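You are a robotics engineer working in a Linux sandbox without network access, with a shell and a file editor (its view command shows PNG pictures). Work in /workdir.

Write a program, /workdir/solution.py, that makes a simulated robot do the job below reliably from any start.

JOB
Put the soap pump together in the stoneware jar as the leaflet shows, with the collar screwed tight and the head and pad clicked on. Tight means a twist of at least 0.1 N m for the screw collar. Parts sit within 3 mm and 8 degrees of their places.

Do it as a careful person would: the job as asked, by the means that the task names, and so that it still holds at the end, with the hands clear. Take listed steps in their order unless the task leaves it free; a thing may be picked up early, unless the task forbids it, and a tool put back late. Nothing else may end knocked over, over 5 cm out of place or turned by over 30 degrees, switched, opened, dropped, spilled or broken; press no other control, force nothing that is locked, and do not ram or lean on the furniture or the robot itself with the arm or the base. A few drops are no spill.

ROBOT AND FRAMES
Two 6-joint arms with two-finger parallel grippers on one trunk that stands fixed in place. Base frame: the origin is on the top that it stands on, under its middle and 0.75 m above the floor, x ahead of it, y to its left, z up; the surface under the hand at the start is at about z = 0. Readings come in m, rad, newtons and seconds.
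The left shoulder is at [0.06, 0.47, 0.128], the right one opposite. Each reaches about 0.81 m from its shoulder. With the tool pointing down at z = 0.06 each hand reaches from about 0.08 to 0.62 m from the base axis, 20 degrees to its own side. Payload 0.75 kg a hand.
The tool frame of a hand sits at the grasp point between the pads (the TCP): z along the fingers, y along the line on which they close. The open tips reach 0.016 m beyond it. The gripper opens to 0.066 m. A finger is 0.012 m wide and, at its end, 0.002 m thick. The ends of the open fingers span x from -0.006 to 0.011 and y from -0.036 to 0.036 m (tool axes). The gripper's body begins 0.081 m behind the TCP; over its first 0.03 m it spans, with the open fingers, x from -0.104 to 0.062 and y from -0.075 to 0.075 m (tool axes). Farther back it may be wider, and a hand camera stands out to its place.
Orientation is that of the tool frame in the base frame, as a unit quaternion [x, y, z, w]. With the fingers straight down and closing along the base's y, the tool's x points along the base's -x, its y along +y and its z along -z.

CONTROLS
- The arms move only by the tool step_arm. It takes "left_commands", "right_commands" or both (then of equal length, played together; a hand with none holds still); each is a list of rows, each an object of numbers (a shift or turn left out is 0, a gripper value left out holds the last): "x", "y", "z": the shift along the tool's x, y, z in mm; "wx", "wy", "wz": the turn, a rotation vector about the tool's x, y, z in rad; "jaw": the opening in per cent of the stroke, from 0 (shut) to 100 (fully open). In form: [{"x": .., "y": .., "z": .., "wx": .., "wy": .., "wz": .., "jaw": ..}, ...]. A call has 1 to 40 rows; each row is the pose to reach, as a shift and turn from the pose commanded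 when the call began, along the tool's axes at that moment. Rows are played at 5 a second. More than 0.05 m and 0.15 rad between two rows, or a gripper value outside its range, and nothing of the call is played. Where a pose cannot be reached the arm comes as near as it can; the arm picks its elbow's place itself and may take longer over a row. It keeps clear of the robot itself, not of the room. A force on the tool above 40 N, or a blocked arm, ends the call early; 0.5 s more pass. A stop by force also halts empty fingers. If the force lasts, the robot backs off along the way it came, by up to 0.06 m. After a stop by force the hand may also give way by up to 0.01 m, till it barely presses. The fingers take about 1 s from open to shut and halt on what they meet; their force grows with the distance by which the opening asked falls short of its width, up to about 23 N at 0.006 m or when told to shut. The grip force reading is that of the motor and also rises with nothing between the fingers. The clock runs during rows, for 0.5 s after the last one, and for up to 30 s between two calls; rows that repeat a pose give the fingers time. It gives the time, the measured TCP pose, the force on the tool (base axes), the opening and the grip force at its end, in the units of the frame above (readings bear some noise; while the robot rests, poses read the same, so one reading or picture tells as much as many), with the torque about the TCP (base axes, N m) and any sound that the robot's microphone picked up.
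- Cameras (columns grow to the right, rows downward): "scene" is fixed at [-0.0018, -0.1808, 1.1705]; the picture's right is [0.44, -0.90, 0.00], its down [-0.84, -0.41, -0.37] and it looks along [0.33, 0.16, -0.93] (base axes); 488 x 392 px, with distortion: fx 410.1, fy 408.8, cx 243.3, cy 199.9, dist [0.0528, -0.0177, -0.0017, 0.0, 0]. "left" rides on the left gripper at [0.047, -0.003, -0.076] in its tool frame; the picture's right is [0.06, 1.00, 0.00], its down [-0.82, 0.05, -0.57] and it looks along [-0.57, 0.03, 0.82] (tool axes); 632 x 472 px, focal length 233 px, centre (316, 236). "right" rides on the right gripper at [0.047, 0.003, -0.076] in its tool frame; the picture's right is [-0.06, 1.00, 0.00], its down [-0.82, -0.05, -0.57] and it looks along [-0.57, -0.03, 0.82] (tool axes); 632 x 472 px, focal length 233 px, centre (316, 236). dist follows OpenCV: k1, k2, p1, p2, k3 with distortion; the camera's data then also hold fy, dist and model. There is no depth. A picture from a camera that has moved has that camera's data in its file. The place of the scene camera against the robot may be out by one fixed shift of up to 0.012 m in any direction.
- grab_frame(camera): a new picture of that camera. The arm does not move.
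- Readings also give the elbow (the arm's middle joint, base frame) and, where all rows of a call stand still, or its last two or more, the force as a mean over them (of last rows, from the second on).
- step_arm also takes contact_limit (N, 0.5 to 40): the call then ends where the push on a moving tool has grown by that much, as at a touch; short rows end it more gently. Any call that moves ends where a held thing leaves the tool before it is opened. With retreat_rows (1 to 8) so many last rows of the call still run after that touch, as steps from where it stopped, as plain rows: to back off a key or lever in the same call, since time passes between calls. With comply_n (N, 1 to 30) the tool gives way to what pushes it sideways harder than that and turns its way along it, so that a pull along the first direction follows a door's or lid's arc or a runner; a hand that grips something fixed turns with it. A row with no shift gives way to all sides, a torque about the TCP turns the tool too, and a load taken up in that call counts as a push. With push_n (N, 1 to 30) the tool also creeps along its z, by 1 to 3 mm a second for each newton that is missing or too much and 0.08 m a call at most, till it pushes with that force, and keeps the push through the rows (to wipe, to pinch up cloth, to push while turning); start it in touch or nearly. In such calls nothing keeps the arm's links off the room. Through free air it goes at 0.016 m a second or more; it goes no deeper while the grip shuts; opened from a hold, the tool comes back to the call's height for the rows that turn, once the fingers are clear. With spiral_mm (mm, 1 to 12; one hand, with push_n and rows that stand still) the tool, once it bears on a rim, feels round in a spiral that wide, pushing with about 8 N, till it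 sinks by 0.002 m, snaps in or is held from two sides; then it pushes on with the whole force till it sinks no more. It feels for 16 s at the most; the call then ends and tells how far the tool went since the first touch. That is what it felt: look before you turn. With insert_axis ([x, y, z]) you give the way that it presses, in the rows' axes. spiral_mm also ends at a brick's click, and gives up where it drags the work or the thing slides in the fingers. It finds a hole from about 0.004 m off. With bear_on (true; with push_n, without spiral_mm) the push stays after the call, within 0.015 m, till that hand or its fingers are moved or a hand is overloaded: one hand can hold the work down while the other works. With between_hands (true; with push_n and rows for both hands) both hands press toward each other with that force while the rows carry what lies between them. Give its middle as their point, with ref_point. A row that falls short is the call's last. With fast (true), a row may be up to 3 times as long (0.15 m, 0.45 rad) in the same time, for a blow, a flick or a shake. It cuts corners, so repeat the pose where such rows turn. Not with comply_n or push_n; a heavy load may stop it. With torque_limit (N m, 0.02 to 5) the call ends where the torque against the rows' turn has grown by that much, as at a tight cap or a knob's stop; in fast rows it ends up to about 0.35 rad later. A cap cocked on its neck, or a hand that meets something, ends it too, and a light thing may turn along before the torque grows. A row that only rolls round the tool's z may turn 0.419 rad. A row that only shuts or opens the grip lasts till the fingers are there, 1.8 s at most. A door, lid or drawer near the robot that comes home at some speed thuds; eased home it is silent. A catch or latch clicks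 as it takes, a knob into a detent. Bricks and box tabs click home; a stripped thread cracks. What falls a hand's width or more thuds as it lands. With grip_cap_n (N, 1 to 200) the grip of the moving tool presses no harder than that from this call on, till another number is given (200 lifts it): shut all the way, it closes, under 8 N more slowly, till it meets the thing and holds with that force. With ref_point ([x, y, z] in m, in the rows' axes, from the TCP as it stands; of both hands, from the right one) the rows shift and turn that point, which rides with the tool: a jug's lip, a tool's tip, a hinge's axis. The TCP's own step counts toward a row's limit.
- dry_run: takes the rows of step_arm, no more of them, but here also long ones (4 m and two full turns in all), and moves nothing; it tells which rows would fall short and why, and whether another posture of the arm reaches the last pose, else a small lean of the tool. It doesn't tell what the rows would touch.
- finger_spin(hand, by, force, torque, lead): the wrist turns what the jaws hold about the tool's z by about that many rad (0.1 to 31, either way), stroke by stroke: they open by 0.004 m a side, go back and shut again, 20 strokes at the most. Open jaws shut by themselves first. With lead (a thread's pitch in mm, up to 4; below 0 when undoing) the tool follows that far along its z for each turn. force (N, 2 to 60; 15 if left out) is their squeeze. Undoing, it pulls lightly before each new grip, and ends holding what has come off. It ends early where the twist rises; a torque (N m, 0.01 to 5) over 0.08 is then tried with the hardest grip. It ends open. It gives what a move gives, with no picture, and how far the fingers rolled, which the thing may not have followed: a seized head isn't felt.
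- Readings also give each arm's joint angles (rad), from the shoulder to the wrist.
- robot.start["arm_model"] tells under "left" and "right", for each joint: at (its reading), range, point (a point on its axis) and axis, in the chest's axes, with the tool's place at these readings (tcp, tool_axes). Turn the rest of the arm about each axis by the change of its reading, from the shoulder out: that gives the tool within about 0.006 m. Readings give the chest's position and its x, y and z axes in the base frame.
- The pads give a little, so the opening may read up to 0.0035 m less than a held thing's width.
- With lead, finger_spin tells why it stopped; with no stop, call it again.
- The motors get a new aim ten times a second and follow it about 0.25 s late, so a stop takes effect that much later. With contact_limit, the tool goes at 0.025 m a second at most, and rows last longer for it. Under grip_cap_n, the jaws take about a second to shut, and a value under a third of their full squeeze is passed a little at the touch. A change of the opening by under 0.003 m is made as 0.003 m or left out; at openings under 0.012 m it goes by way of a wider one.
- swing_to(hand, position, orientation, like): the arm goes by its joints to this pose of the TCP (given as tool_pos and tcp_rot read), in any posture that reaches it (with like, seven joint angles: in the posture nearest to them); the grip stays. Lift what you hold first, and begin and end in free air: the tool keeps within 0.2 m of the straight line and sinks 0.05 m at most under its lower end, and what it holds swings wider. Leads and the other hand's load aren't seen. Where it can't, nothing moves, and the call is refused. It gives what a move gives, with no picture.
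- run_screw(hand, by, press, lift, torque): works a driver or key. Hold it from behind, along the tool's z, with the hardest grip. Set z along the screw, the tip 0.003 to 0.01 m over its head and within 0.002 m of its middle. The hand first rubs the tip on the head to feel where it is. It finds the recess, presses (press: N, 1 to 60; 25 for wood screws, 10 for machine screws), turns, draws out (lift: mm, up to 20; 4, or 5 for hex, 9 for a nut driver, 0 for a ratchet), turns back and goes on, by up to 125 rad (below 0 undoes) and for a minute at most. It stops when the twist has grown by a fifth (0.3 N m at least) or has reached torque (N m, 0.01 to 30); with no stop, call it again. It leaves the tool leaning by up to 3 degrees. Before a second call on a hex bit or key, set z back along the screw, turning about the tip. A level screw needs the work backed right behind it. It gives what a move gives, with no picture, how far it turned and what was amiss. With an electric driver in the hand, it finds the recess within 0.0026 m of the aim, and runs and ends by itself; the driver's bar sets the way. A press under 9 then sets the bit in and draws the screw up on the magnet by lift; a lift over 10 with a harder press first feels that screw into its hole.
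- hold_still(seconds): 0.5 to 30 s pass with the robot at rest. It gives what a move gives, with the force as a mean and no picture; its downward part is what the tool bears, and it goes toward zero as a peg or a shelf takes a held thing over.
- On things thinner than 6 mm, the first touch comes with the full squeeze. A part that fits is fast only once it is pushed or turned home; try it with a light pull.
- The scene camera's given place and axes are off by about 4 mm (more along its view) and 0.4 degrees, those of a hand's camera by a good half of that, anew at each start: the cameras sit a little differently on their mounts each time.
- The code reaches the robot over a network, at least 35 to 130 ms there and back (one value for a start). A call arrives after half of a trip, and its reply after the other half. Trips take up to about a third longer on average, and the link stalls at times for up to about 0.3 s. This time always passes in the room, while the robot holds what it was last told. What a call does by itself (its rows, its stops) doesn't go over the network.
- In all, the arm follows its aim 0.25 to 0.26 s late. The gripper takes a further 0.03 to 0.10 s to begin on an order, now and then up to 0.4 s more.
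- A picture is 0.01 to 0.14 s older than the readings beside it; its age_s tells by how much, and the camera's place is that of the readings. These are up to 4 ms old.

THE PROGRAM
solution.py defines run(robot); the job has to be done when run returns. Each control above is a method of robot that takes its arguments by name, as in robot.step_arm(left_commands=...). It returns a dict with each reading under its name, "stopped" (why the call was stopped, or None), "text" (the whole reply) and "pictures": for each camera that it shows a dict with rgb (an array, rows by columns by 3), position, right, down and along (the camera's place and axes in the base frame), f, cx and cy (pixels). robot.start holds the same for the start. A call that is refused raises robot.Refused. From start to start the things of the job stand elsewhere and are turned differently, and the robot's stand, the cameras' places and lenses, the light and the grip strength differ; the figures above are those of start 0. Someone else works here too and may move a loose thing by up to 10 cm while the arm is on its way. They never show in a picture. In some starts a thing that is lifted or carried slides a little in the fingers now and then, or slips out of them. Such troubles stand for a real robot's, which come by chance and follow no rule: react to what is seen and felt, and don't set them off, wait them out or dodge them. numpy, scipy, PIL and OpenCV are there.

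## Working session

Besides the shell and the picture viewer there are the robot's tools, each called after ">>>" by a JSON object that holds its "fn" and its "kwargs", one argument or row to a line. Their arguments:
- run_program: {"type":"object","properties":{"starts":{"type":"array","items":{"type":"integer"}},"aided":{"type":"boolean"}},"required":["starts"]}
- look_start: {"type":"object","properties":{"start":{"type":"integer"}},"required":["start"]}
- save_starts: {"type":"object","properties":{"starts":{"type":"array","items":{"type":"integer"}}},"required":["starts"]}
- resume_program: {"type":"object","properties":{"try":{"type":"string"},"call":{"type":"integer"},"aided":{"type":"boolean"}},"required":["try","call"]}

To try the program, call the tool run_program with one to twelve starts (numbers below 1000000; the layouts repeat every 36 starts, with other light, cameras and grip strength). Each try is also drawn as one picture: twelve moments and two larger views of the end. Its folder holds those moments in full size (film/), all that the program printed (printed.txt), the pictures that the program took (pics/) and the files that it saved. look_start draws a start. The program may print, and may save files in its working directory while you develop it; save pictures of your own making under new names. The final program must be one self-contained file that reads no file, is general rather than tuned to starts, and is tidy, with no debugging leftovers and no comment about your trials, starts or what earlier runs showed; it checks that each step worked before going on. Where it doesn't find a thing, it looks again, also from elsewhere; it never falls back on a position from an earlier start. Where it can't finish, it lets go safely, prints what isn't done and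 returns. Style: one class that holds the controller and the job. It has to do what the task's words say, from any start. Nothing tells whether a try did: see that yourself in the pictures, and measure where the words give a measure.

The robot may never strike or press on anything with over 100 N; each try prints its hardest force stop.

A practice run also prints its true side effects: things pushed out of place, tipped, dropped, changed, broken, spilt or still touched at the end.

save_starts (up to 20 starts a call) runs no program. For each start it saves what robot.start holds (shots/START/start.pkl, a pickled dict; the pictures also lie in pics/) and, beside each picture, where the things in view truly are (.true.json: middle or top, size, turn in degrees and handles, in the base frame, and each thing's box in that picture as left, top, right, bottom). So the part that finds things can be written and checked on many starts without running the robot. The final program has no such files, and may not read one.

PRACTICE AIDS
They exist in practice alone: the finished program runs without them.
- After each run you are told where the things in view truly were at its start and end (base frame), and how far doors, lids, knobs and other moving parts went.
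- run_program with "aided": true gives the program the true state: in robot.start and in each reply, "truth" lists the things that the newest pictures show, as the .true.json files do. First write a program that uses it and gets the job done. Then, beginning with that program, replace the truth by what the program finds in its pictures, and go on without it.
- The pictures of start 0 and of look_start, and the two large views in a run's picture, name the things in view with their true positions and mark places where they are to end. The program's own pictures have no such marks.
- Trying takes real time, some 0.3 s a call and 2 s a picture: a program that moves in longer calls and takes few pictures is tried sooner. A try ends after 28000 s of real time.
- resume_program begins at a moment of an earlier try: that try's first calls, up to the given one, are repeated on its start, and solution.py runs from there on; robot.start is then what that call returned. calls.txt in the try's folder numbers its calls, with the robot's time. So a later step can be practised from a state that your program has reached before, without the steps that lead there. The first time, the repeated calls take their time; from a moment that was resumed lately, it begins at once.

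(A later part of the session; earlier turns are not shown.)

```bash
cd /workdir; cat src/job.py
```

```text
from find import *
class Job(Find):
#--
    # ------------------------------------------------------------ planning grasps

    def over_jar(self, height, yaw=0):
        return pose(self.jar.T[:3, 3] + UP * height) @ turned(yaw)

    def base_of(self, part):
        return self.parts.get(part.base, self.jar)

    def mouth_of(self, part):
        """The middle of the top of what the part goes into or onto."""
        return apply(self.base_of(part).T, UP * self.base_of(part).height)

    def reach_costs(self, tools):
        """How awkward each series of tool poses (along the first axis) is for the arm; infinite if out of reach."""
        q = self.joints_for(tools)
        comfort = np.where(np.ptp(q, axis=0).max(-1) < 1, self.comfort(q).min(0), -1)
        cost = 4 * np.maximum(.15 - comfort, 0) + .2 * np.abs(q[0, ..., 3]) + .03 * np.abs(q[0] - self.q).sum(-1)
        return np.where(comfort > 0, cost + 40 * self.overhang(tools[-1]), np.inf)

    def placing_costs(self, part, hold, yaws):
        """For each yaw, how awkward it is to set the part on the jar in a given hold."""
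        ends = [[pose(self.mouth_of(part) + UP * height) @ turned(yaw) @ hold for yaw in yaws] for height in (.014, -part.lead)]
        return self.reach_costs(np.array(ends))

    def building_costs(self, part):
        """For each style of hold, how awkward it is to build the part in with it."""
        if part.name == 'ball':
            return np.zeros(len(part.leans))
        tools = pose(self.mouth_of(part) - UP * max(part.lead - 6 * MM, .7 * part.lead)) @ part.holds[0]
        clear = (self.clearance(tools, part.width + .01, self.built(part)) > 0) & (np.abs(part.leans) < 1.6)
        by_lean = {lean: self.placing_costs(part, hold, angles(15)).min() for lean, hold in dict(zip(part.leans[clear], part.holds[0, clear])).items()}
        return np.array([by_lean[lean] + 1.5 * lean ** 2 + max(-lean, 0) if fits else np.inf for lean, fits in zip(part.leans, clear)])

    def grasp_costs(self, part, T):
        """For each hold, how awkward it is to take or leave the part at pose T with it."""
        tools = T @ part.holds
        slant = np.pi - tilt(tools)
        costs, usable = np.full(slant.shape, np.inf), (slant < 1.05) & ~part.fouls
        tools, slant = tools[usable], slant[usable]
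        cost = self.reach_costs(np.array([tools @ HOVER, raised(tools, .05), tools])) + slant ** 2
        things = self.known(part) + [variant(part, T)] * (not part.aside)
        reached = np.isfinite(cost)
        ways = [tools[reached] @ pose(-UP * back) for back in (0, .015, .035)] + [raised(tools[reached], .02)]
        room = np.min([self.clearance(way, self.opening_for(part), things) for way in ways], 0)
        cost[reached] += np.where(room > -np.clip(part.tries, 1, 4) * MM, np.maximum(2.5 * MM - room, 0) / (2 * MM), np.inf)
        costs[usable] = cost
        return costs + .3 * part.shallow + .2 * part.tries * part.luck

    @staticmethod
    def opening_for(part):
        return part.width + (9 if part.aside else 12) * MM

    def plan_grasp(self, part):
        """The hold in which to take the part; also where to set it down again, if that hold won't do for building."""
        building = self.building_costs(part)
        part.T, taking = min(((T, self.grasp_costs(part, T)) for T in self.like_poses(part, part.T)),
                             key=lambda option: ((option[1] + building).min(), tilt(option[0])))
        if np.isfinite((taking + building).min()):
            return part.holds.reshape(-1, 4, 4)[(taking + building).argmin()], None
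        for spot in self.free_spots(part):
            plans = [self.plan_regrasp(part, taking, building, self.laid(part, turn, spot)) for turn in self.ways_to_rest(part)]
            cost, hold, rest = min(plans, key=lambda plan: plan[0])
            if np.isfinite(cost):
                return hold, rest
        raise RuntimeError('the %s cannot be grasped where it lies' % part.name)

    def plan_regrasp(self, part, taking, building, T):
        """Cost, first hold and the tool pose for letting go, if the part is set down at pose T to be grasped anew."""
        leaving = self.grasp_costs(part, T)
        both = taking + (leaving if part.keyed else leaving.min(0))
        spin, style = np.unravel_index(both.argmin(), both.shape)
        rest = T @ part.holds[spin if part.keyed else leaving[:, style].argmin(), style]
        return both.min() + (leaving + building).min(), part.holds[spin, style], rest

    def ways_to_rest(self, part):
        """Turns in which the part may be set down: upright unless it is slender, on its side unless it is flat."""
        upright = [turned(spin) for spin in angles(90 if part.keyed else 360)] * (part.name not in ('tube', 'barrel', 'head'))
        lying = [turned(spin) @ turned(side, 0) for spin in angles(60) for side in (np.pi / 2, -np.pi / 2)[:1 + part.keyed]]
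        return upright + lying * (part.name not in ('ball', 'seal', 'pad'))

    def free_spots(self, part):
        """Places on the board with room for setting the part down, the handiest first."""
        spots = apply(self.board.T, np.mgrid[-.1:.101:.01, -.16:.161:.01, .01:.011].reshape(3, -1).T)
        room = gap_to(self.known(part)[1:] + [Record(shape=BOARD[1:], T=self.board.T)], spots)
        value = (np.minimum(room, .045) + .3 * np.minimum(gap_to([self.jar], spots + UP * .03), .08)
                 - .1 * np.abs(np.linalg.norm(spots - self.pivots[1], axis=1) - .38))
        return [spots.reshape(21, 33, 3)[index] for index in peaks(value.reshape(21, 33), 3, 4)]

    # ------------------------------------------------------------ taking and leaving

    def fetch(self, part):
        """Pick the part up in a hold in which it can be built in."""
        for attempt in range(7):
            if part.T is None:
                self.locate(part)
            hold, rest = self.plan_grasp(part)
            planned, middle = part.T @ hold, apply(part.T, part.middle)
            if hidden := self.blocked(planned @ HOVER, middle):
                view = self.look_at(middle, .04, (.3, .55))
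            else:
                self.hover(part, planned)
                view = self.look()
            self.check_jar(view)
            if not self.confirm(part, view):
                part.since = self.looks - 1
                self.locate(part)
            elif (np.abs(offset(part.T @ hold, planned)) < np.repeat([3 * MM, .15], 3) * (1 + attempt / 4)).all():
                if hidden:
                    self.hover(part, part.T @ hold)
                self.grasp(part, hold)
                if rest is None:
                    return
                self.set_down(rest)
        raise RuntimeError('the %s could not be picked up' % part.name)

    def hover(self, part, tool):
        self.jaw = self.opening_for(part) / FULL_OPENING * 100
        self.travel(tool @ HOVER)

    def grasp(self, part, hold):
        tool = part.T @ hold
        self.follow(self.line_to(tool @ pose(-UP * .015)))
        self.move(tool, 1.1 * MM, 1, 4)
        self.set_jaw(0)
        part.since, part.on_jar, self.held = self.looks, False, part
        part.grip = inv(self.tool) @ part.T
        part.grip[1] = inv(hold)[1]
        u, _, v = np.linalg.svd(part.grip[:3, :3])
        part.grip[:3, :3] = u @ v
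        if part.name == 'ball':
            part.grip = pose(apply(part.grip, part.middle)) @ TOOL_DOWN @ pose(-part.middle)
        if not self.holds(part):
            raise RuntimeError('the fingers missed the %s' % part.name)
        self.move(raised(self.tool, .05))

    def set_down(self, tool):
        self.travel(raised(tool, .03))
        self.move(raised(tool, MM), 1.5 * MM, 1, 3)
        self.let_go()

    def put_away(self):
        """Set the held part down on a free place of the board, in whichever way its hold allows."""
        part = self.held
        for spot in self.free_spots(part):
            tools = np.array([self.laid(part, turn @ turned(spin), spot) for turn in self.ways_to_rest(part)
                              for spin in angles(360 if part.keyed else 30)]) @ inv(part.grip)
            costs = self.reach_costs(np.array([raised(tools, .03), tools])) + (np.pi - tilt(tools)) ** 2
            costs[self.clearance(tools, self.opening_for(part)) < -MM] = np.inf
            if np.isfinite(costs.min()):
                return self.set_down(tools[costs.argmin()])
        raise RuntimeError('there is no place for the %s' % part.name)

    def let_go(self):
        """Open the fingers and draw them back."""
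        part, tool = self.held, self.tool
        part.T, part.since, self.held = tool @ part.grip, self.looks, None
        self.set_jaw(self.opening_for(part))
        self.withdraw(tool)

    def withdraw(self, tool):
        """Draw the fingers back along their length until they are well clear, as far as that is in reach."""
        ways = np.array([tool @ pose(-UP * back) for back in np.arange(.01, .081, .01)])
        path = self.joints_for(ways, self.q)
        reached = np.cumprod(self.comfort(path) > -.07).sum()
        beside = np.cumprod(self.clearance(ways, FULL_OPENING / 8) < .01).sum()
        if reached:
            self.follow(path[:min(reached, max(beside + 1, 2))])

    def fit_held(self, view):
        """Measure how the part sits in the fingers; it may have slid."""
        part, pinch = self.held, view.tool @ pose(TIP - UP * 4 * MM)
        turn = (part.name != 'ball') + 1e-4
        T, others = view.tool @ part.grip, self.built()
        firm = spread_about(pinch, [.5 * MM, .25 * MM, .25 * MM, .005 * turn, .02 * turn, .02 * turn], T)
        loose = spread_about(pinch, [3 * MM, .7 * MM, 3 * MM, .02 * turn, .2 * turn, .1 * turn], T)
        guess = fit(variant(part, T), [view], firm, others, (4, 2), 2)
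        slid = [fit(variant(part, nudged(T, step)), [view], loose, others, spacing=2)
                for step in self.random.multivariate_normal(np.zeros(6), loose, 12)]
        part.grip = inv(view.tool) @ preferred(guess, slid, .08).T

    # ------------------------------------------------------------ setting parts on the jar

    def put_on(self, part):
        """Carry the held part to the jar, measure it and its base side by side, lead it in and let go."""
        yaws = self.front + angles(10, -180, 180)
        costs = self.placing_costs(part, inv(part.grip), yaws) + self.random.random(len(yaws)) * .3
        if part.keyed:
            costs += np.minimum(np.abs(yaws - self.front) * 8, 1.5)
        if np.isinf(costs.min()):
            raise RuntimeError('the %s cannot be built in as it is held' % part.name)
        turn, part.clicks = turned(yaws[costs.argmin()]), self.clicks
        self.travel(self.beside_mouth(part, turn))
        view = self.look()
        self.check_jar(view)
        self.fit_held(view)
        base = self.base_of(part)
        if base is not self.jar:
            others = self.built(base) + [variant(part, view.tool @ part.grip)]
            fits = [fit(variant(base, T), [view], [.4 * MM] * 3 + [.02] * 3, others, (5, 3, 2), 2)
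                    for T in [base.T, *self.leaning(base, base.T, [.06])]]
            base.T = preferred(fits[0], fits[1:], .06).T
        self.lead_in(part, turn)
        part.on_jar, part.pressed, part.turns, part.tight = True, 0, 0, False
        self.let_go()

    @staticmethod
    def leaning(part, T, leans):
        """Poses in which the piston, which can rock in the barrel, leans so far from T to all sides."""
        return [nudged(raised(T, .01 * lean), (0, 0, 0, lean * np.cos(side), lean * np.sin(side), 0))
                for lean in leans for side in angles(45) if part.name == 'piston']

    def beside_mouth(self, part, turn):
        """Tool pose that holds the part a little above and beside its base, where it hides the least of that."""
        mouth = self.mouth_of(part)
        rim = mouth + np.array([apply(turned(angle), np.array([8 * MM if part.base == 'piston' else .016, 0, 0])) for angle in angles(30)])
        places = np.array([pose(mouth + (far * np.cos(angle), far * np.sin(angle), .012)) @ turn
                           for far in (.015, .025, .035) for angle in angles(30)])
        tools, costs = places @ inv(part.grip), []
        for T, tool in zip(places, tools):
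            eye, hand = apply(tool, MOUNT[:3, 3]), Record(shape=finger_shape(self.opening, 2), T=tool)
            hidden = np.isfinite(hits([variant(part, T), hand], eye, unit(rim - eye)))
            costs.append(hidden.mean() + 10 * np.linalg.norm(T[:3, 3] - mouth))
        return tools[np.argmin(costs + 5 * (self.comfort(self.joints_for(tools)) < 0) + 5 * (self.clearance(tools, self.opening) < .005))]

    def lead_in(self, part, turn):
        """Lower the held part step by step; where it stands on a rim, lift it a little and try just beside.

        The tries spread most along the finger pads, as the picture shows the part's place least well that way."""
        mouth, hold = self.mouth_of(part), inv(part.grip)
        drift, across = (self.jar.T[:3, 3] - mouth) * (1, 1, 0), (turn @ hold)[:3, 1]

        def tool_at(depth, jams=0):
            beside = np.sqrt(jams) * MM * (1.1 * np.cos(2.4 * jams) * np.cross(across, UP) + .5 * np.sin(2.4 * jams) * across)
            return pose(mouth - UP * depth + drift * np.clip(depth / .03, 0, 1) + beside) @ turn @ hold

        depths = part.lead - np.arange(7) * MM
        room = self.clearance(np.array([tool_at(depth) for depth in depths]), self.opening_for(part), self.built())
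        lead = depths[np.argmax(np.r_[room[:-1] > .5 * MM, True])]
        self.move(tool_at(-9 * MM))
        self.move(tool_at(-2.5 * MM), part.aim)
        goal, jams = -MM, 0
        while jams < (4 if part.base == 'piston' else 8):
            goal = min(min(goal + 5 * MM, lead) if goal < lead else goal + 3 * MM, max(goal + MM, self.depth_of(part) + 6.5 * MM))
            self.follow(self.line_to(tool_at(goal, jams), 3 * MM), free=False)
            if goal - self.depth_of(part) > 5.5 * MM and part.force and not part.aside and self.depth_of(part) > MM:
                self.shove(part, lambda depth: tool_at(depth, jams), lead)
            if self.depth_of(part) > lead - 1.5 * MM:
                return
            if goal - self.depth_of(part) > 5.5 * MM:
                goal, jams = self.depth_of(part) - 3 * MM, jams + 1
                self.move(raised(self.tool, 3 * MM))
                self.move(tool_at(goal, jams), .6 * MM, tries=3)
        self.move(tool_at(-.012))
        raise RuntimeError('the %s would not go in' % part.name)

    def depth_of(self, part):
        return (self.mouth_of(part) - (self.tool @ part.grip)[:3, 3])[2]

    def shove(self, part, tool_at, lead):
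        """Push the held part gently on through a snug fit, making up for the give of the joints so that it stays in line."""
        for _ in range(25):
            aim = self.aim + self.joints_for(tool_at(self.depth_of(part) + 3.5 * MM), self.q) - self.q
            if np.isnan(aim).any() or not self.send([(self.aim + aim) / 2, aim]) or self.push > 13 or self.depth_of(part) > lead - MM:
< truncated lines 267-282 >
...0, 2], -part.T[1, 2])
            yaws = (across + np.c_[[0, np.pi]] + np.r_[-.3, 0, .3] * (tilt(part.T) < .15)).ravel()
        tools = np.array([[pose(point + UP * height) @ turned(yaw) @ TOOL_DOWN for yaw in yaws] for height in (.02, 0)])
        costs = self.reach_costs(tools) + .1 * self.random.random(len(yaws)) * (part.pressed > 0)
        costs[np.abs(np.nan_to_num(self.joints_for(tools[1]))[:, 5] + turn) > self.limits[5, 1] - .1] = np.inf
        if np.isinf(costs.min()):
            raise RuntimeError('the %s is out of reach' % part.name)
        return tools[1, costs.argmin()]

    def bearing_down(self, start, force):
        """Aim at which the hand bears down with about a force, where it has got to on the vertical through joint angles start."""
        tool = self.chain(start).tool
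        q = self.joints_for(raised(tool, (self.tool - tool)[2, 3]), start)
        jacobian = self.chain(q).jacobian
        way = np.clip(np.linalg.solve(jacobian, -np.eye(6)[2]), -1, 1)
        return q - self.lag.mean(0) - way * (self.lag[1] - self.lag[0]) / 2 - jacobian[2] * force / JOINT_STIFFNESS

    def press(self, part):
        """Press the part home with the finger tips, or in their grip, harder and harder until it clicks or sits."""
        opening, height = part.press
        gripped = not part.force
        tool = self.upright_tool(part, apply(part.T, UP * height)) @ pose(-TIP)
        seat = self.over_jar(part.seat + height)[2, 3] + (1.8 - 3 * part.pressed) * MM
        self.come_over(tool, opening)
        if gripped:
            self.take_on_axis(part, tool)
        else:
            self.move(raised(tool, part.height - height + 2.5 * MM), MM)
            self.follow(self.line_to(tool), free=False)
        start = self.joints_for(tool, self.q)
        for force in np.arange(3, 40, 3.5):
            aim = self.bearing_down(start, force)
            going = self.send(list(np.linspace(self.aim, aim, 4)[1:]) + [aim] * 2)
            home = self.clicks > part.clicks if part.snaps else self.push > 12 and apply(self.tool, TIP)[2] < seat
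            if home or not going or self.push > (part.force or 12) + 2 * min(part.pressed, 2):
                break
        part.T, part.pressed = raised(part.T, min((self.tool - tool)[2, 3], 0)), part.pressed + 1
        if gripped:
            self.relax()
            self.set_jaw(opening)
        self.withdraw(raised(tool, (self.tool - tool)[2, 3]))

    def come_over(self, tool, opening):
        """Bring the fingers, opened so far, straight over a tool pose and above all that is on the jar."""
        top = max(apply(thing.T, thing.outline)[:, 2].max() for thing in self.built()[1:])
        self.jaw = opening / FULL_OPENING * 100
        self.travel(raised(tool, top + .01 - apply(tool, TIP)[2]))

    def straighten(self, part):
        """Bring the leaning stem of the piston upright between the fingers."""
        axis = self.over_jar(part.seat + .03)[:3, 3]
        tool = self.upright_tool(part, axis) @ pose(-TIP)
        astride = pose((apply(part.T, UP * part.height) - axis) * (.5, .5, 0)) @ tool
        self.come_over(astride, FULL_OPENING)
        self.move(astride)
        self.take_on_axis(part, tool)
        part.T, part.pressed = self.over_jar(part.seat + .01), 0
        self.set_jaw(self.opening_for(part))
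        self.withdraw(self.tool)

    def take_on_axis(self, part, tool):
        """Close the fingers on a part on the jar, with the wrist's roll axis along the part's."""
        self.move(tool, .7 * MM)
        self.set_jaw(0)
        if not self.holds(part):
            raise RuntimeError('the fingers missed the %s' % part.name)

    def rolled(self, aim, roll):
        """The aim with the wrist's last joint led to a roll."""
        return np.r_[aim[:5], roll - self.lag[int(roll > self.q[5]), 5]]

    def twist_at(self, aim):
        """Turn on to an aim; gives the torque that then acts against turning clockwise."""
        if not self.send(self.spaced([aim])):
            raise RuntimeError('the wrist was stopped: %s' % self.reading['stopped'])
        return self.reading['left_ft_torque'][2]

    def around_collar(self, part, roll=None):
        """Joint angles at which the fingers stand around the collar; left free, the roll lets them set it upright."""
        q = self.joints_for(self.upright_tool(part, np.r_[self.jar.T[:2, 3], part.T[2, 3] + .014 + TIP[2]]))
        q[5] = roll or (WIDEST_ROLL - (WIDEST_ROLL - q[5]) % np.pi if tilt(part.T) > .05 else WIDEST_ROLL)
        return q

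    def screw(self, part):
        """Turn the collar down stroke by stroke, seeing each time where the jar stands, until it is tight."""
        opening, q = self.opening_for(part) + 4 * MM, self.around_collar(part)
        self.jaw = opening / FULL_OPENING * 100
        self.travel(raised(self.chain(q + np.eye(6)[5] * .2).tool, .055))
        free = [self.twist_at(self.rolled(self.aim, roll)) for roll in self.q[5] - .1 * np.arange(1, 6)]
        for _ in range(5):
            self.follow(self.line_to(self.chain(q).tool) if abs(q[5] - self.q[5]) < 1 else [q])
            self.check_jar(self.look())
            q = self.around_collar(part, q[5])
            self.take_on_axis(part, self.chain(q).tool)
            height, part.tight = self.tool[2, 3], self.stroke(q, free)
            part.T = self.over_jar(max((part.T - self.jar.T)[2, 3] + self.tool[2, 3] - height, part.seat))
            self.relax()
            self.set_jaw(opening)
            self.doubt_jar(2 * MM)
            if part.tight:
                break
            q = self.around_collar(part, WIDEST_ROLL)
        part.pressed += 1
        self.withdraw(self.tool)

    def stroke(self, start, free):
        """Turn on in small steps, bearing down so that the jar stays put; tells whether the twist rose well over the free ones."""
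        roll, rises = self.q[5], 0
        while roll > .1 - WIDEST_ROLL - rises and rises < 2:
            roll -= .05 if rises else .2
            twist = self.twist_at(self.rolled(self.bearing_down(start, 5), roll))
            rises = rises + 1 if twist > np.median(free) + TIGHT_TWIST else 0
            free += [twist] * (not rises)
        return rises > 0

    def turn_to_front(self, part):
        """Take the sleeve or the head from above and turn it to the jar's front; the sleeve is taken low, clear of the head."""
        angle, opening = wrapped(self.front - heading(part.T)), self.opening_for(part)
        tool = self.upright_tool(part, apply(part.T, UP * ((-3 if part.name == 'sleeve' else 19) * MM + TIP[2])), angle)
        self.come_over(tool, opening)
        self.take_on_axis(part, tool)
        start, aim = self.q[5], self.rolled(self.q - self.lag.mean(0), self.q[5] + angle)
        self.send(self.spaced([aim]) + [aim])
        part.T, part.turns, self.front_seen = part.T @ turned(self.q[5] - start), part.turns + 1, False
        self.relax()
        self.set_jaw(opening)
        self.withdraw(self.tool)
        self.find_front()

    # ------------------------------------------------------------ checking

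    def inspect(self, part):
        """Look at the part on the jar from two sides and note its pose; tells whether it is there."""
        if part.sunk:
            bore = self.look_into_barrel()
            shown = np.abs(bore - self.bore).max() > .15
            part.T, self.bore = self.over_jar(part.seat), bore if shown else self.bore
            return shown
        self.check_jar(first := self.look())
        side = apply(turned(heading(part.T) + self.random.choice((-.8, .8))), np.eye(3)[0])[:2] if part.keyed else None
        self.check_jar(second := self.look_at(self.over_jar(part.seat + part.height)[:3, 3], .04, (.6, -.6), side))
        guess = self.fit_on_jar(part, [first, second])
        shown = guess.edges > .35 and guess.contrast > .12 and guess.edges + guess.contrast > .62
        part.T = guess.T if shown else part.T
        return shown

    def fit_on_jar(self, part, views):
        """The best fit of the part at any height over its seat; a tab or spout is sought all round, where the most edges show."""
        def fitted(T):
            lean = min(MM / part.height, .05)
            return self.match(part, T, views, (.5 * MM, .5 * MM, 2.5 * MM), (lean, lean, .1), (6, 3, 2), False)

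        seat = pose(np.r_[self.base_of(part).T[:2, 3], self.over_jar(part.seat)[2, 3]]) @ turned(heading(part.T))
        guess = best_of(fitted(raised(seat, rise)) for rise in np.linspace(0, np.clip((part.T - seat)[2, 3], 0, .06), 4))
        if part.keyed:
            return max((fitted(guess.T @ turned(spin)) for spin in angles(8)), key=lambda guess: (guess.edges - .35) * guess.seen)
        leaning = [self.match(part, T, views, 2 * MM, .1, resting=False) for T in self.leaning(part, seat, (.1, .25, .5, .8))]
        return preferred(guess, leaning, .06)

    def look_into_barrel(self):
        view = self.look_at(self.mouth_of(self.parts['tube']), .04, (0.,))
        self.check_jar(view)
        return self.bore_profile(view)

    def fell_off(self, part):
        """Tells whether the part, which is not seen on the jar, lies on the table."""
        placed, part.on_jar, part.since = part.T, False, self.looks - 2
        with suppress(RuntimeError):
            self.locate(part, 6)
            return True
        part.T, part.on_jar = placed, True
        return False

    def finish(self, part):
        """Do the next thing that the part needs after it is set on the jar; tells whether it needed nothing more."""
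        rise = part.T[2, 3] - self.over_jar(part.seat)[2, 3]
        if part.snaps:
            home = self.clicks > part.clicks or part.pressed > 1 and rise < 1.2 * MM
        else:
            slack = min(part.pressed, 2)
            home = rise < (1.6 + .6 * slack) * MM and tilt(part.T) < .06 + .03 * slack and (slack or not part.force)
        if part.keyed and not self.front_seen:
            self.find_front()
        elif part.keyed and abs(wrapped(self.front - heading(part.T))) > np.radians(3 + min(part.turns, 2)):
            self.turn_to_front(part)
        elif part.name == 'collar' and not (home and part.tight):
            self.screw(part)
        elif part.name == 'piston' and part is self.built()[-1] and tilt(part.T) > .1:
            self.straighten(part)
        elif not home:
            self.press(part)
        else:
            return True
        return False

    # ------------------------------------------------------------ the job

    def begin(self):
        """Find the board and the jar, calibrate the arm by them, and find the parts."""
        scene = self.find_board(make_view(self.robot.start['pictures']['scene']))
        self.board, self.jar = Record(name='board', shape=BOARD, T=scene.board.T), Record(name='jar', shape=JAR, T=scene.jar.T, height=.118)
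        self.given_mount = inv(self.chain(self.q, False).tool) @ make_view(self.robot.start['pictures']['left']).T
        self.swing(self.best_overview(0)[1])
        for _ in range(7):
            with suppress(RuntimeError):
                self.survey()
        self.mount, self.jar.T = self.find_mount(self.views), scene.jar.T
        self.begin_calibration()
        for view in self.views:
            self.calibrate(view)
        self.white = self.board_colour(self.views[0])
        with suppress(RuntimeError):
            self.check_jar(self.views[-1])
        for part in sorted(self.parts.values(), key=lambda part: part.colour in ('black', 'steel')):
            with suppress(RuntimeError):
                self.locate(part, 4)

    def assemble(self, part):
        """Build one part in, going back as far as need be whenever something goes wrong; tells whether it was seen to be home."""
        for _ in range(12):
            try:
                if part.keyed and not self.front_seen:
                    self.find_front()
                if part.sunk and self.bore is None:
                    self.bore = self.look_into_barrel()
                if not part.on_jar and not self.held:
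                    self.fetch(part)
                if self.held:
                    self.put_on(part)
                for _ in range(8):
                    seen = self.inspect(part) or self.inspect(part)
                    if not seen and self.fell_off(part):
                        raise RuntimeError('the %s fell off' % part.name)
                    if self.finish(part):
                        return seen
                return False
            except (RuntimeError, ValueError, self.robot.Refused) as trouble:
                print('Trying again, as %s.' % trouble)
                with suppress(RuntimeError, ValueError, self.robot.Refused):
                    self.recover(part)
        raise RuntimeError('the %s could not be built in' % part.name)

    def recover(self, part):
        """Get clear after a step went wrong; a part that has left the fingers is sought on the jar first if it was near."""
        part.tries, part.luck = part.tries + 1, self.random.random(part.fouls.shape)
        self.send([self.aim] * 4)
        if self.held and self.holds(part):
            self.follow(self.way_up(self.q, self.tool[2, 3] + .05))
            if part.tries % 2 == 0:
                self.put_away()
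                if part.base in self.parts:
                    self.assemble(self.base_of(part))
            return
        lost, self.held = self.held, None
        if lost:
            part.T, part.since = self.tool @ part.grip, self.looks
        if self.opening < self.opening_for(part) and (lost or self.jaw == 0):
            self.set_jaw(max(self.opening + 8 * MM, self.opening_for(part)))
        self.withdraw(self.tool)
        if lost:
            part.on_jar = np.linalg.norm((part.T - self.jar.T)[:2, 3]) < .04 and self.inspect(part)
            if not part.on_jar:
                self.locate(part)

    def leave(self):
        """Set down whatever is in the hand and lift the hand clear."""
        if self.held:
            with suppress(RuntimeError, ValueError):
                self.put_away()
        self.follow(self.way_up(self.q, .3))

    def run(self):
        """The sleeve and the head are gone over a second time, as turning the one may take the other along."""
        names = list(self.parts)
        done = dict.fromkeys(names, False)
        try:
            self.begin()
            for name in names[:-1] + names[-3:]:
                done[name] = self.assemble(self.parts[name])
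        except (RuntimeError, ValueError, self.robot.Refused) as trouble:
            print('Giving up, as %s.' % trouble)
        with suppress(RuntimeError, ValueError, self.robot.Refused):
            self.leave()
        left = [name for name in names if not done[name]]
        print('Not done, or not seen to be home: %s.' % ', '.join(left) if left else 'The soap pump is put together.')
```

```bash
cd /workdir; sed -n 262,286p src/job.py; cat src/parts.py; cat src/dev.py
```

```text
    def shove(self, part, tool_at, lead):
        """Push the held part gently on through a snug fit, making up for the give of the joints so that it stays in line."""
        for _ in range(25):
            aim = self.aim + self.joints_for(tool_at(self.depth_of(part) + 3.5 * MM), self.q) - self.q
            if np.isnan(aim).any() or not self.send([(self.aim + aim) / 2, aim]) or self.push > 13 or self.depth_of(part) > lead - MM:
                break
        self.relax()

    def relax(self):
        """Stop pushing where the hand is."""
        self.send(self.spaced([self.q - self.lag.mean(0)]) + [self.q - self.lag.mean(0)])

    # ------------------------------------------------------------ pressing, screwing and turning

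    def upright_tool(self, part, point, turn=0):
        """The handiest upright tool pose with its TCP at a point that can also turn so far.

        The fingers keep clear of a tab or spout, and close along the slope of a part that sits askew."""
        yaws = angles(15)
        if part.keyed or tilt(part.T) > .05:
            across = heading(part.T) if part.keyed else np.arctan2(part.T[0, 2], -part.T[1, 2])
            yaws = (across + np.c_[[0, np.pi]] + np.r_[-.3, 0, .3] * (tilt(part.T) < .15)).ravel()
        tools = np.array([[pose(point + UP * height) @ turned(yaw) @ TOOL_DOWN for yaw in yaws] for height in (.02, 0)])
        costs = self.reach_costs(tools) + .1 * self.random.random(len(yaws)) * (part.pressed > 0)
        costs[np.abs(np.nan_to_num(self.joints_for(tools[1]))[:, 5] + turn) > self.limits[5, 1] - .1] = np.inf
from geom import *
#--
# ---------------------------------------------------------------- the things of the job

BOARD_TOP = 7 * MM
BOARD_HALF = np.array([135, 195]) * MM
PEGS = [(-95, 85, 4.3, 12), (-100, 15, 4.4, 12), (-100, -50, 8.9, 12.9), (-95, -105, 6.1, 16), (75, -132.6, 4.5, 15),
        (-95, 155, 10.5, 15)]
BOARD = [block((-135, 135), (-195, 195), (0, 6.5)), block((55, 95), (80.5, 185.5), (7, 42.5)),
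         *(lathe([(radius, 7), (radius, top), (0, top)], (x, y, 0)) for x, y, radius, top in PEGS)]
JAR = [lathe([(48, 0), (52, 4.8), (52, 83.6), (46.1, 97.1), (18.6, 104.1), (18.6, 118), (14.8, 118), (14.8, 98)])]
JAR_RADIUS = 52 * MM
TIGHT_TWIST = .13

# Each part stands on the origin of its own frame, the way up it is built in; tab and spout point along x.
SHAPES = dict(
    seal=[lathe([(12.7, 0), (13.4, 0), (14.6, 1.5), (14.6, 7.3), (18.5, 7.3), (18.5, 11.8), (13.6, 11.8), (12.7, 10.8), (12.7, 0)])],
    barrel=[lathe([(4.5, 0), (7, 0), (12.3, 10), (12.3, 60), (18.2, 60), (18.2, 64), (11, 64), (10.1, 63), (10.1, 10), (4.5, 4)])],
    tube=[lathe([(0, 0), (4, 0), (4, 58), (9.75, 58), (9.75, 66), (4.35, 66), (3.4, 63), (3.4, 50)])],
    ball=[sphere(7, (0, 0, 7))],
    spring=[lathe([(9.5, 0), (9.5, 28), (7.9, 28), (7.9, 0), (9.5, 0)])],
    piston=[lathe([(0, 0), (10, 0), (10, 10.2), (6.05, 10.2), (6.05, 60.7), (4.8, 62), (0, 62)])],
    guide=[lathe([(9.7, 0), (9.7, 5.3), (16.1, 5.3), (16.1, 9), (9.9, 9), (9.9, 18.2), (9.1, 19), (6.2, 19), (6.2, 0), (9.7, 0)])],
    collar=[lathe([(22.4, 0), (22.4, 27), (10.35, 27), (10.35, 25), (19.5, 25), (19.5, 0), (22.4, 0)])],
    sleeve=[lathe([(11.1, 0), (11.1, 14), (6.2, 14), (6.2, 0), (11.1, 0)]), block((10.9, 22), (-1.9, 1.9), (0, 14))],
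    head=[lathe([(7.2, 0), (12, 0), (12, 27), (11, 28), (4.5, 28), (4.5, 33), (0, 33), (0, 17), (6, 17), (6, 1.2), (7.2, 0)]),
          lathe([(4.1, 11), (4.1, 42)], (0, 0, 21.8), (0, np.pi / 2, 0)),
          lathe([(4.1, 0), (4.1, 10.3), (0, 10.3)], (42, 0, 21.8), (0, np.radians(139), 0))],
    pad=[lathe([(5, 6), (5, 0), (15, 0), (15, 9.8), (13.2, 11), (0, 11)])])

# The ball's rim mirrors what it lies on, so it may look smaller than it is.
LOOKS = dict(ball=[[sphere(6.2, (0, 0, 7))]])

# Colours, against that of the board: red and blue tint, their spread, and the range of lightness.
COLOURS = dict(orange=(.27, -.24, .05, -.5, .2), blue=(-.16, .14, .04, -.5, .3), yellow=(.09, -.32, .07, -.5, .3),
               green=(-.23, -.16, .06, -.8, .2), red=(.52, -.06, .1, -.9, .2), white=(.02, -.02, .025, .12, 1),
               black=(.015, .005, .035, -2, -.27), steel=(.01, 0, .06, -2, 1))

# The leaflet's order. Lengths in mm: the heights and the width at which a part is gripped; the height of its foot
# over the jar's when seated; how deep it is led into or onto its base, and how nearly it is aimed; the jaw opening
# and the height on the part for pressing it; last, the most force in N that it is pressed home with, if it needs that.
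STEPS = [
    # name     colour    grip     width base      seat lead aim  press      force
    ('seal',   'orange', (11.2,), 6,    'jar',    110, 4,   .6,  (15.5, 7), 22),
    ('barrel', 'white',  (63,),   36.4, 'seal',   62,  56,  2,   (48, 61),  0),
    ('tube',   'blue',   (66,),   19.5, 'barrel', 15,  60,  2,   None,      0),
    ('ball',   'steel',  (7,),    14,   'barrel', 78,  4,   1.5, None,      0),
    ('spring', 'steel',  (21,),   19,   'barrel', 81,  14,  .7,  None,      0),
    ('piston', 'yellow', (52,),   12,   'barrel', 109, 7,   .7,  (4, 62),   31),
    ('guide',  'green',  (16,),   19.8, 'piston', 121, 48,  .6,  (31, 12),  0),
    ('collar', 'black',  (19,),   44.8, 'piston', 106, 57,  1.5, None,      0),
    ('sleeve', 'red',    (9,),    22.2, 'piston', 140, 29,  .6,  (34, 7),   0),
    ('head',   'black',  (7, 10), 24,   'piston', 154, 11,  .6,  (13, 28),  31),
    ('pad',    'white',  (8,),    30,   'head',   182, 2.5, .5,  (13, 11),  31)]
SEAL_WALL = 15.2 * MM

# Hand camera in the tool frame, and the middle between the ends of the fingers.
MOUNT = pose(np.array([45.9, -2.7, -75.4]) * MM, (-.4905, -.46166, 1.45962))
TIP = np.array([3.8, 0, 15.5]) * MM
TOOL_DOWN = pose(turn=(0, np.pi, 0))
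FULL_OPENING = 66 * MM
JOINTS = [0, 1, 3, 4, 5, 6]
JOINT_STIFFNESS = 180
WIDEST_ROLL = 2.4
HOVER = pose((0, 0, -35 * MM))


def make_part(name, colour, grip, width, base, seat, lead, aim, press, force):
    points = outline(SHAPES[name])
    low, high = points.min(0), points.max(0)
    part = Record(name=name, shape=SHAPES[name], outline=points, middle=(low + high) / 2, height=high[2], colour=colour,
                  grip_heights=np.array(grip) * MM, width=width * MM, base=base, seat=seat * MM, lead=lead * MM, aim=aim * MM,
                  press=press and np.array(press) * MM, force=force, keyed=len(SHAPES[name]) > 1,
                  aside=SEAL_WALL * (name == 'seal'), sunk=name in ('tube', 'ball', 'spring'), snaps=name in ('head', 'pad'),
                  T=None, grip=None, since=0, on_jar=False, pressed=0, turns=0, tries=0, clicks=0, tight=False)

    cloud = np.random.default_rng(0).uniform(low, high, (3000, 3))
    part.body = cloud[gap_to([variant(part, np.eye(4))], cloud) < 0][:60]

    # Holds are tool poses in the part's frame: one row for each spin about its axis, one column for each style.
    styles = np.array([(lean, height, depth) for lean in angles(15, -165, 181) for height in part.grip_heights for depth in (3 * MM, 5 * MM)])
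    holds = np.array([pose(UP * height) @ TOOL_DOWN @ turned(lean, 1) @ pose((0, part.aside, depth) - TIP) for lean, height, depth in styles])
    part.holds = np.array([turned(spin) @ holds for spin in angles(10)])
    part.leans, part.shallow, part.luck = styles[:, 0], styles[:, 2] < 4 * MM, 0
    touching = gap_to([variant(part, np.eye(4))], apply(part.holds, hand_points(part.width + MM)[:90])).min(-1) < 0
    part.fouls = touching & (name != 'seal')
    return part


def label_pattern():
    """The word on the jar's wall, with a margin: one column for each degree, one row for each mm from 60 down to 31."""
    letters = []
    for letter in 'SOAP':
        drawn = cv2.putText(np.zeros((120, 120), np.uint8), letter, (10, 100), cv2.FONT_HERSHEY_SIMPLEX, 3.5, 255, 14)
        x, y, width, height = cv2.boundingRect(drawn)
        letters.append(np.pad(cv2.resize(drawn[y:y + height, x:x + width], (16, 16), interpolation=cv2.INTER_AREA), ((7, 7), (1, 0))))
    return cv2.GaussianBlur(np.pad(np.hstack(letters), ((0, 0), (5, 6))).astype(np.float32), (0, 0), 1)


def hand_points(opening):
    """Points on the fingers, the gripper's body and the wrist, in the tool frame."""
    points = []
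    for back in (0, 2, 5, 9, 14, 20, 28, 38, 50, 65, 80):
        for across in np.linspace(0, 1, 3 + back // 20):
            x, thick = -1.3 - .375 * back + across * (10.3 + .58 * back), 1.5 + back * (.1 + .33 * across ** .5)
            points += [(x, side * (opening / MM / 2 + y), 15.5 - back) for side in (1, -1) for y in (.1 * back, thick)]
    points += [(x, y, -81) for x in np.linspace(-104, 62, 10) for y in np.linspace(-75, 75, 9)]
    points += [(x, y, z) for x in (-104, -50, 0, 62) for y in np.linspace(-75, 75, 5) for z in (-110, -140)]
    points += [(x, y, z) for x in (-40, 40) for y in (-40, 40) for z in (-180, -230)]
    return np.array(points) * MM
"""Development harness: wraps the job class with logging, picture crops and checkpoints."""
import pickle,time,os,sys,traceback,json
from job import *
import job as J
from devlib import crop,sheet,NAMES
np.set_printoptions(precision=1,suppress=True,linewidth=200)
LOG=open('log.txt','w') if os.getcwd().count('/runs/') else sys.stdout
def P(*a): print(*a,file=LOG,flush=True)
class Rec:
    def __init__(s,robot,n=0): s.r=robot; s.start=robot.start; s.Refused=robot.Refused; s.n=n; s.truth={}; s.tt(robot.start); s.t=0; s.spent={}
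    def tt(s,r):
        for t in r.get('truth') or []: s.truth[t['name']]=t
    def __getattr__(s,k):
        def f(**a):
            s.n+=1; t0=time.time(); r=getattr(s.r,k)(**a); s.spent[k]=s.spent.get(k,0)+time.time()-t0; s.tt(r); s.t=r.get('time',s.t)
            L=[l for l in r['text'].split('\n') if l and not l.startswith(('time','left_','right_','chest','left joints','right joints','stops so far'))]
            if k!='grab_frame' and (L or r.get('stopped')): P('     [%d %s]'%(s.n,k),[l[:130] for l in L])
            return r
        return f
def deg(a): return np.round(np.degrees(a)).astype(int)
class Dev(Job):
    ims=[]; verbose=False
    def __init__(s,robot): super().__init__(Rec(robot))
    def rel(s,T): return (T[:3,3]-s.jar.T[:3,3])*1e3
    def tru(s,p):
        t=s.robot.truth.get(NAMES[p.name]); j=s.robot.truth.get('stoneware jar')
        if not t: return ''
        return 'TRUE c%s foot %.0f tilt %s yaw %s'%((np.array(t['centre'][:2])-(j['centre'][:2] if j else 0))*1e3,t['foot_top_z'][0]*1e3-7,t['tilt'],t['yaw'])
    def pic(s,v,things,c,half,text): s.ims.append(crop(v,things,c,half,260,text,s.built()+[s.board]))
    def calibrate(s,v):
        super().calibrate(v)
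        if (v.support<.4 or v.surprise>25) and s.white is not None: P('     cal %.2f %.0f'%(v.support,v.surprise))
    def locate(s,p,*a,**k):
        n=s.looks; t=time.time(); super().locate(p,*a,**k); P('  located',p.name,s.rel(p.T),'tilt',deg(tilt(p.T)),'looks +%d %.0fs'%(s.looks-n,time.time()-t),s.tru(p))
    def search(s,p):
        g=super().search(p); P('     search',p.name,' '.join('%d+%d=%d'%(f.edges*100,f.contrast*100,f.score*100) for f in g[:4])); return g
    def match(s,*a,**k):
        s.last=super().match(*a,**k); return s.last
    def confirm(s,p,v):
        T=p.T; ok=super().confirm(p,v); P('  confirm',p.name,ok,(apply(p.T,p.middle)-apply(T,p.middle))*1e3,'tilt',deg(tilt(p.T)),'%.2f+%.2f'%(s.last.edges,s.last.contrast))
        s.pic(v,[p],apply(p.T,p.middle),max(.03,p.height*.7),p.name+' hover'); return ok
    def plan_grasp(s,p):
        h,r=super().plan_grasp(p); P('  plan',p.name,'lean',deg(np.pi-tilt(h))*int(np.sign(h[2,0]+1e-9)),'slant',deg(np.pi-tilt(p.T@h)),'STAGE' if r is not None else ''); return h,r
    def blocked(s,t,p):
        r=super().blocked(t,p)
        if t.ndim==2 and r: P('  hidden at hover')
        return r
    def grasp(s,p,h):
        try: super().grasp(p,h)
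        finally: P('  grasp gap %.1f'%(s.opening*1e3),offset(p.grip,inv(h))[:3]*1e3 if p.grip is not None else '','call',s.robot.n)
    def fit_held(s,v):
        p=s.held; g=p.grip; super().fit_held(v); f=fit(variant(p,v.tool@p.grip),[v],[1e-6]*6,s.built(),(2,),2)
        P('  in hand',offset(p.grip,g)[:3]*1e3,deg(offset(p.grip,g)[3:]),'%.2f'%f.score); s.v=v
    def lead_in(s,p,*a):
        b=s.base_of(p); P('  mouth',(s.mouth_of(p)-s.jar.T[:3,3])*1e3,'%.2f'%getattr(b,'score',0),'call',s.robot.n)
        s.pic(s.v,[variant(p,s.v.tool@p.grip),b],s.mouth_of(p)+UP*.01,.045,p.name+' over'); s.trace=[]
        try: return super().lead_in(p,*a)
        finally: P('  led',' '.join(s.trace)); s.trace=None
    trace=None
    def follow(s,path,free=True):
        super().follow(path,free)
        if s.trace is not None:
            d=((s.tool@s.held.grip)[:3,3]-s.mouth_of(s.held))*1e3; g=((s.chain(path[-1]).tool@s.held.grip)[:3,3]-s.mouth_of(s.held))*1e3
            s.trace.append('(%.1f %.1f)'%tuple(d[:2]) if free else '%.0f/%.0f'%(-d[2],-g[2]))
    def twist_at(s,aim):
        v,s.verbose=s.verbose,False; r=super().twist_at(aim); s.verbose=v; s.tw.append('%d/%d'%(r*100,s.push)); return r
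    tw=[]
    def shove(s,p,f,lead):
        s.shoving=p
        try: return super().shove(p,f,lead)
        finally: s.shoving=None
    shoving=None
    def stroke(s,q,free):
        z=s.tool[2,3]; s.tw.clear(); off=(s.tool-s.jar.T)[:2,3]*1e3; r=super().stroke(q,free); t=' '.join(s.tw); s.tw.clear(); j=c=None
        if s.robot.truth: s.robot.grab_frame(camera='scene'); j=s.robot.truth['stoneware jar']; c=s.tru(s.parts['collar'])
        P('     stroke',off,t,'| sank %.1f free %.2f'%((z-s.tool[2,3])*1e3,np.median(free)),j and (j['centre'][:2],j['yaw']),c); return r
    def find_mount(s,views):
        m=super().find_mount(views); P('  mount',offset(m,MOUNT)[:3]*1e3); return m
    def check_jar(s,v):
        T=s.jar.T
        try: return super().check_jar(v)
        finally:
            if s.jar.T is not T: P('!! jar shifted',(s.jar.T-T)[:3,3]*1e3,'true',s.robot.truth.get('stoneware jar',{}).get('centre'),s.jar.T[:2,3].round(4))
    def fell_off(s,p):
        r=super().fell_off(p); P('!! not seen; fell off:',r); return r
    goal=None
    def read_label(s,v):
        r=super().read_label(v); P('     label',deg(r.bearing),'%.2f'%r.score); return r
    def bore_profile(s,v):
        r=super().bore_profile(v); P('     bore',np.round(r*100).astype(int),'' if s.bore is None else '%.2f'%np.abs(r-s.bore).max()); return r
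    def recover(s,p):
        P('!! TROUBLE call',s.robot.n,traceback.format_exc().strip().split('\n')[-1],'<',[l.split()[-1] for l in traceback.format_exc().split('\n') if l.startswith('  File') and 'dev.py' not in l][1:],s.tru(p)); s.save('trouble%d'%s.robot.n)
        try: return super().recover(p)
        except Exception: P('!! in recover',traceback.format_exc().strip().split('\n')[-1]); raise
    def send(s,aims):
        r=super().send(aims)
        if s.shoving: s.trace.append('%.0f@%.0fN'%(s.depth_of(s.shoving)*1e3,s.push))
        elif s.verbose=='press': s.pr.append('%.1f@%.0f'%((apply(s.tool,TIP)-s.jar.T[:3,3])[2]*1e3,s.push))
        if s.robot.t>2000: raise KeyboardInterrupt('time')
        return r
    def loud(s,name,p):
        P('  '+name,p.name,'call',s.robot.n); s.verbose=name; s.pr=[]
        try: return getattr(super(),name)(p)
        finally:
            s.verbose=False
            if s.pr: P('     ',' '.join(s.pr))
    def press(s,p): return s.loud('press',p)
    def straighten(s,p): return s.loud('straighten',p)
    def screw(s,p): return s.loud('screw',p)
    def turn_to_front(s,p): return s.loud('turn_to_front',p)
    def inspect(s,p):
        r=super().inspect(p); v=s.views[-1]
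        if p.T is not None and not p.sunk:
            m=super().match(p,p.T,s.views[-2:],0,0,(2,),False)
            P('  inspect',p.name,r,s.rel(p.T),'tilt',deg(tilt(p.T)),'yaw',deg(heading(p.T)) if p.keyed else '','%.2f+%.2f n%d'%(m.edges,m.contrast,m.seen),s.tru(p))
        else: P('  inspect',p.name,r,s.tru(p))
        s.pic(v,[p] if p.T is not None else [],apply(s.over_jar(p.seat),UP*p.height) if p.name not in('tube','ball','spring') else s.mouth_of(p),.022 if p.name in('tube','ball','spring') else .035,p.name+' set'); return r
    def find_front(s):
        r=super().find_front(); P('  front',deg(s.front),'TRUE',s.robot.truth.get('stoneware jar',{}).get('yaw')); s.save('front'); return r
    def assemble(s,p):
        P('>>',p.name,'call',s.robot.n,'t=%.0f'%s.robot.t,'real %.0f'%(time.time()-s.t0)); r=super().assemble(p); s.save(p.name)
        if os.path.exists('/workdir/EXP') and os.getcwd().endswith('start'+open('/workdir/EXP').read().strip()) and p.name not in s.exps:
            s.exps.append(p.name); P('EXP',p.name)
            if p.name in('barrel','guide','sleeve'): s.press(p); s.inspect(p)
            if p.name=='piston':
                t=s.upright_tool(p,apply(p.T,UP*.056))@pose(-TIP); w=t[:3,1]
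                s.come_over(pose(-w*.015)@t,0); s.move(pose(-w*.015)@t); s.move(pose(w*.012)@t); s.withdraw(s.tool); P('  knocked',s.tru(p)); super().assemble(p)
        return r
    exps=[]
    def begin(s):
        super().begin(); s.save('begin')
    def save(s,name):
        d={k:v for k,v in s.__dict__.items() if k not in('robot','views','v','last')}
        d['views']=[Record(**{k:x for k,x in vars(v).items() if k not in('image','glitter')}) for v in s.views]
        d['parts']={n:{k:x for k,x in vars(p).items() if k not in('holds','fouls','shape','outline')} for n,p in s.parts.items()}; d['held']=s.held and s.held.name
        pickle.dump((s.robot.n,d,s.robot.truth),open(f'ck_{name}.pkl','wb')); P('== ck',name,s.robot.n)
    def done(s):
        for i in range(0,len(s.ims),24): sheet(s.ims[i:i+24],'sheet%d.png'%(i//24),6)
def restore(path,robot=None,cls=Dev):
    n,d,t=pickle.load(open(path,'rb')); s=object.__new__(cls); s.__dict__.update(d); s.t0=time.time()
    if robot: s.robot=Rec(robot,n); s.robot.truth.update(t)
    else: s.robot=Record(truth=t,n=n)
    s.parts={r[0]:make_part(*r) for r in STEPS}
    for n,p in s.parts.items():
        for k in('T','grip','since','on_jar','pressed','turns','tries','clicks','tight','luck'):
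            if k in d['parts'][n]: setattr(p,k,d['parts'][n][k])
    s.front_seen=d.get('front_seen',s.front is not None); s.front=np.pi if s.front is None else s.front
    s.held=s.parts.get(d['held']); s.bore=d.get('bore'); s.clicks=d.get('clicks',0)
    for v in s.views: v.load=getattr(v,'load',[])
    for v in s.views: v.image=cv2.GaussianBlur(np.sqrt(v.rgb.astype(np.float32)+4)*16,(0,0),.7); v.glitter=glitter_of(v.image)
    return s
def go(robot,ck=None,only=None,again=None):
    s=restore(ck,robot) if ck else Dev(robot); s.t0=time.time()
    try:
        if not ck and only is None: s.run()
        else:
            if not ck: s.begin()
            for n in only: s.assemble(s.parts[n])
        P('FINAL',' | '.join('%s %s'%(p.name,s.tru(p)[5:]) for p in s.parts.values()),'jar',s.robot.truth.get('stoneware jar',{}).get('yaw'))
    except BaseException: P(traceback.format_exc()[-600:]); s.save('fail')
    finally: P('end call',s.robot.n,'real %.0f cpu %.0f'%(time.time()-s.t0,time.process_time()),{k:round(v) for k,v in s.robot.spent.items()}); s.done()
```

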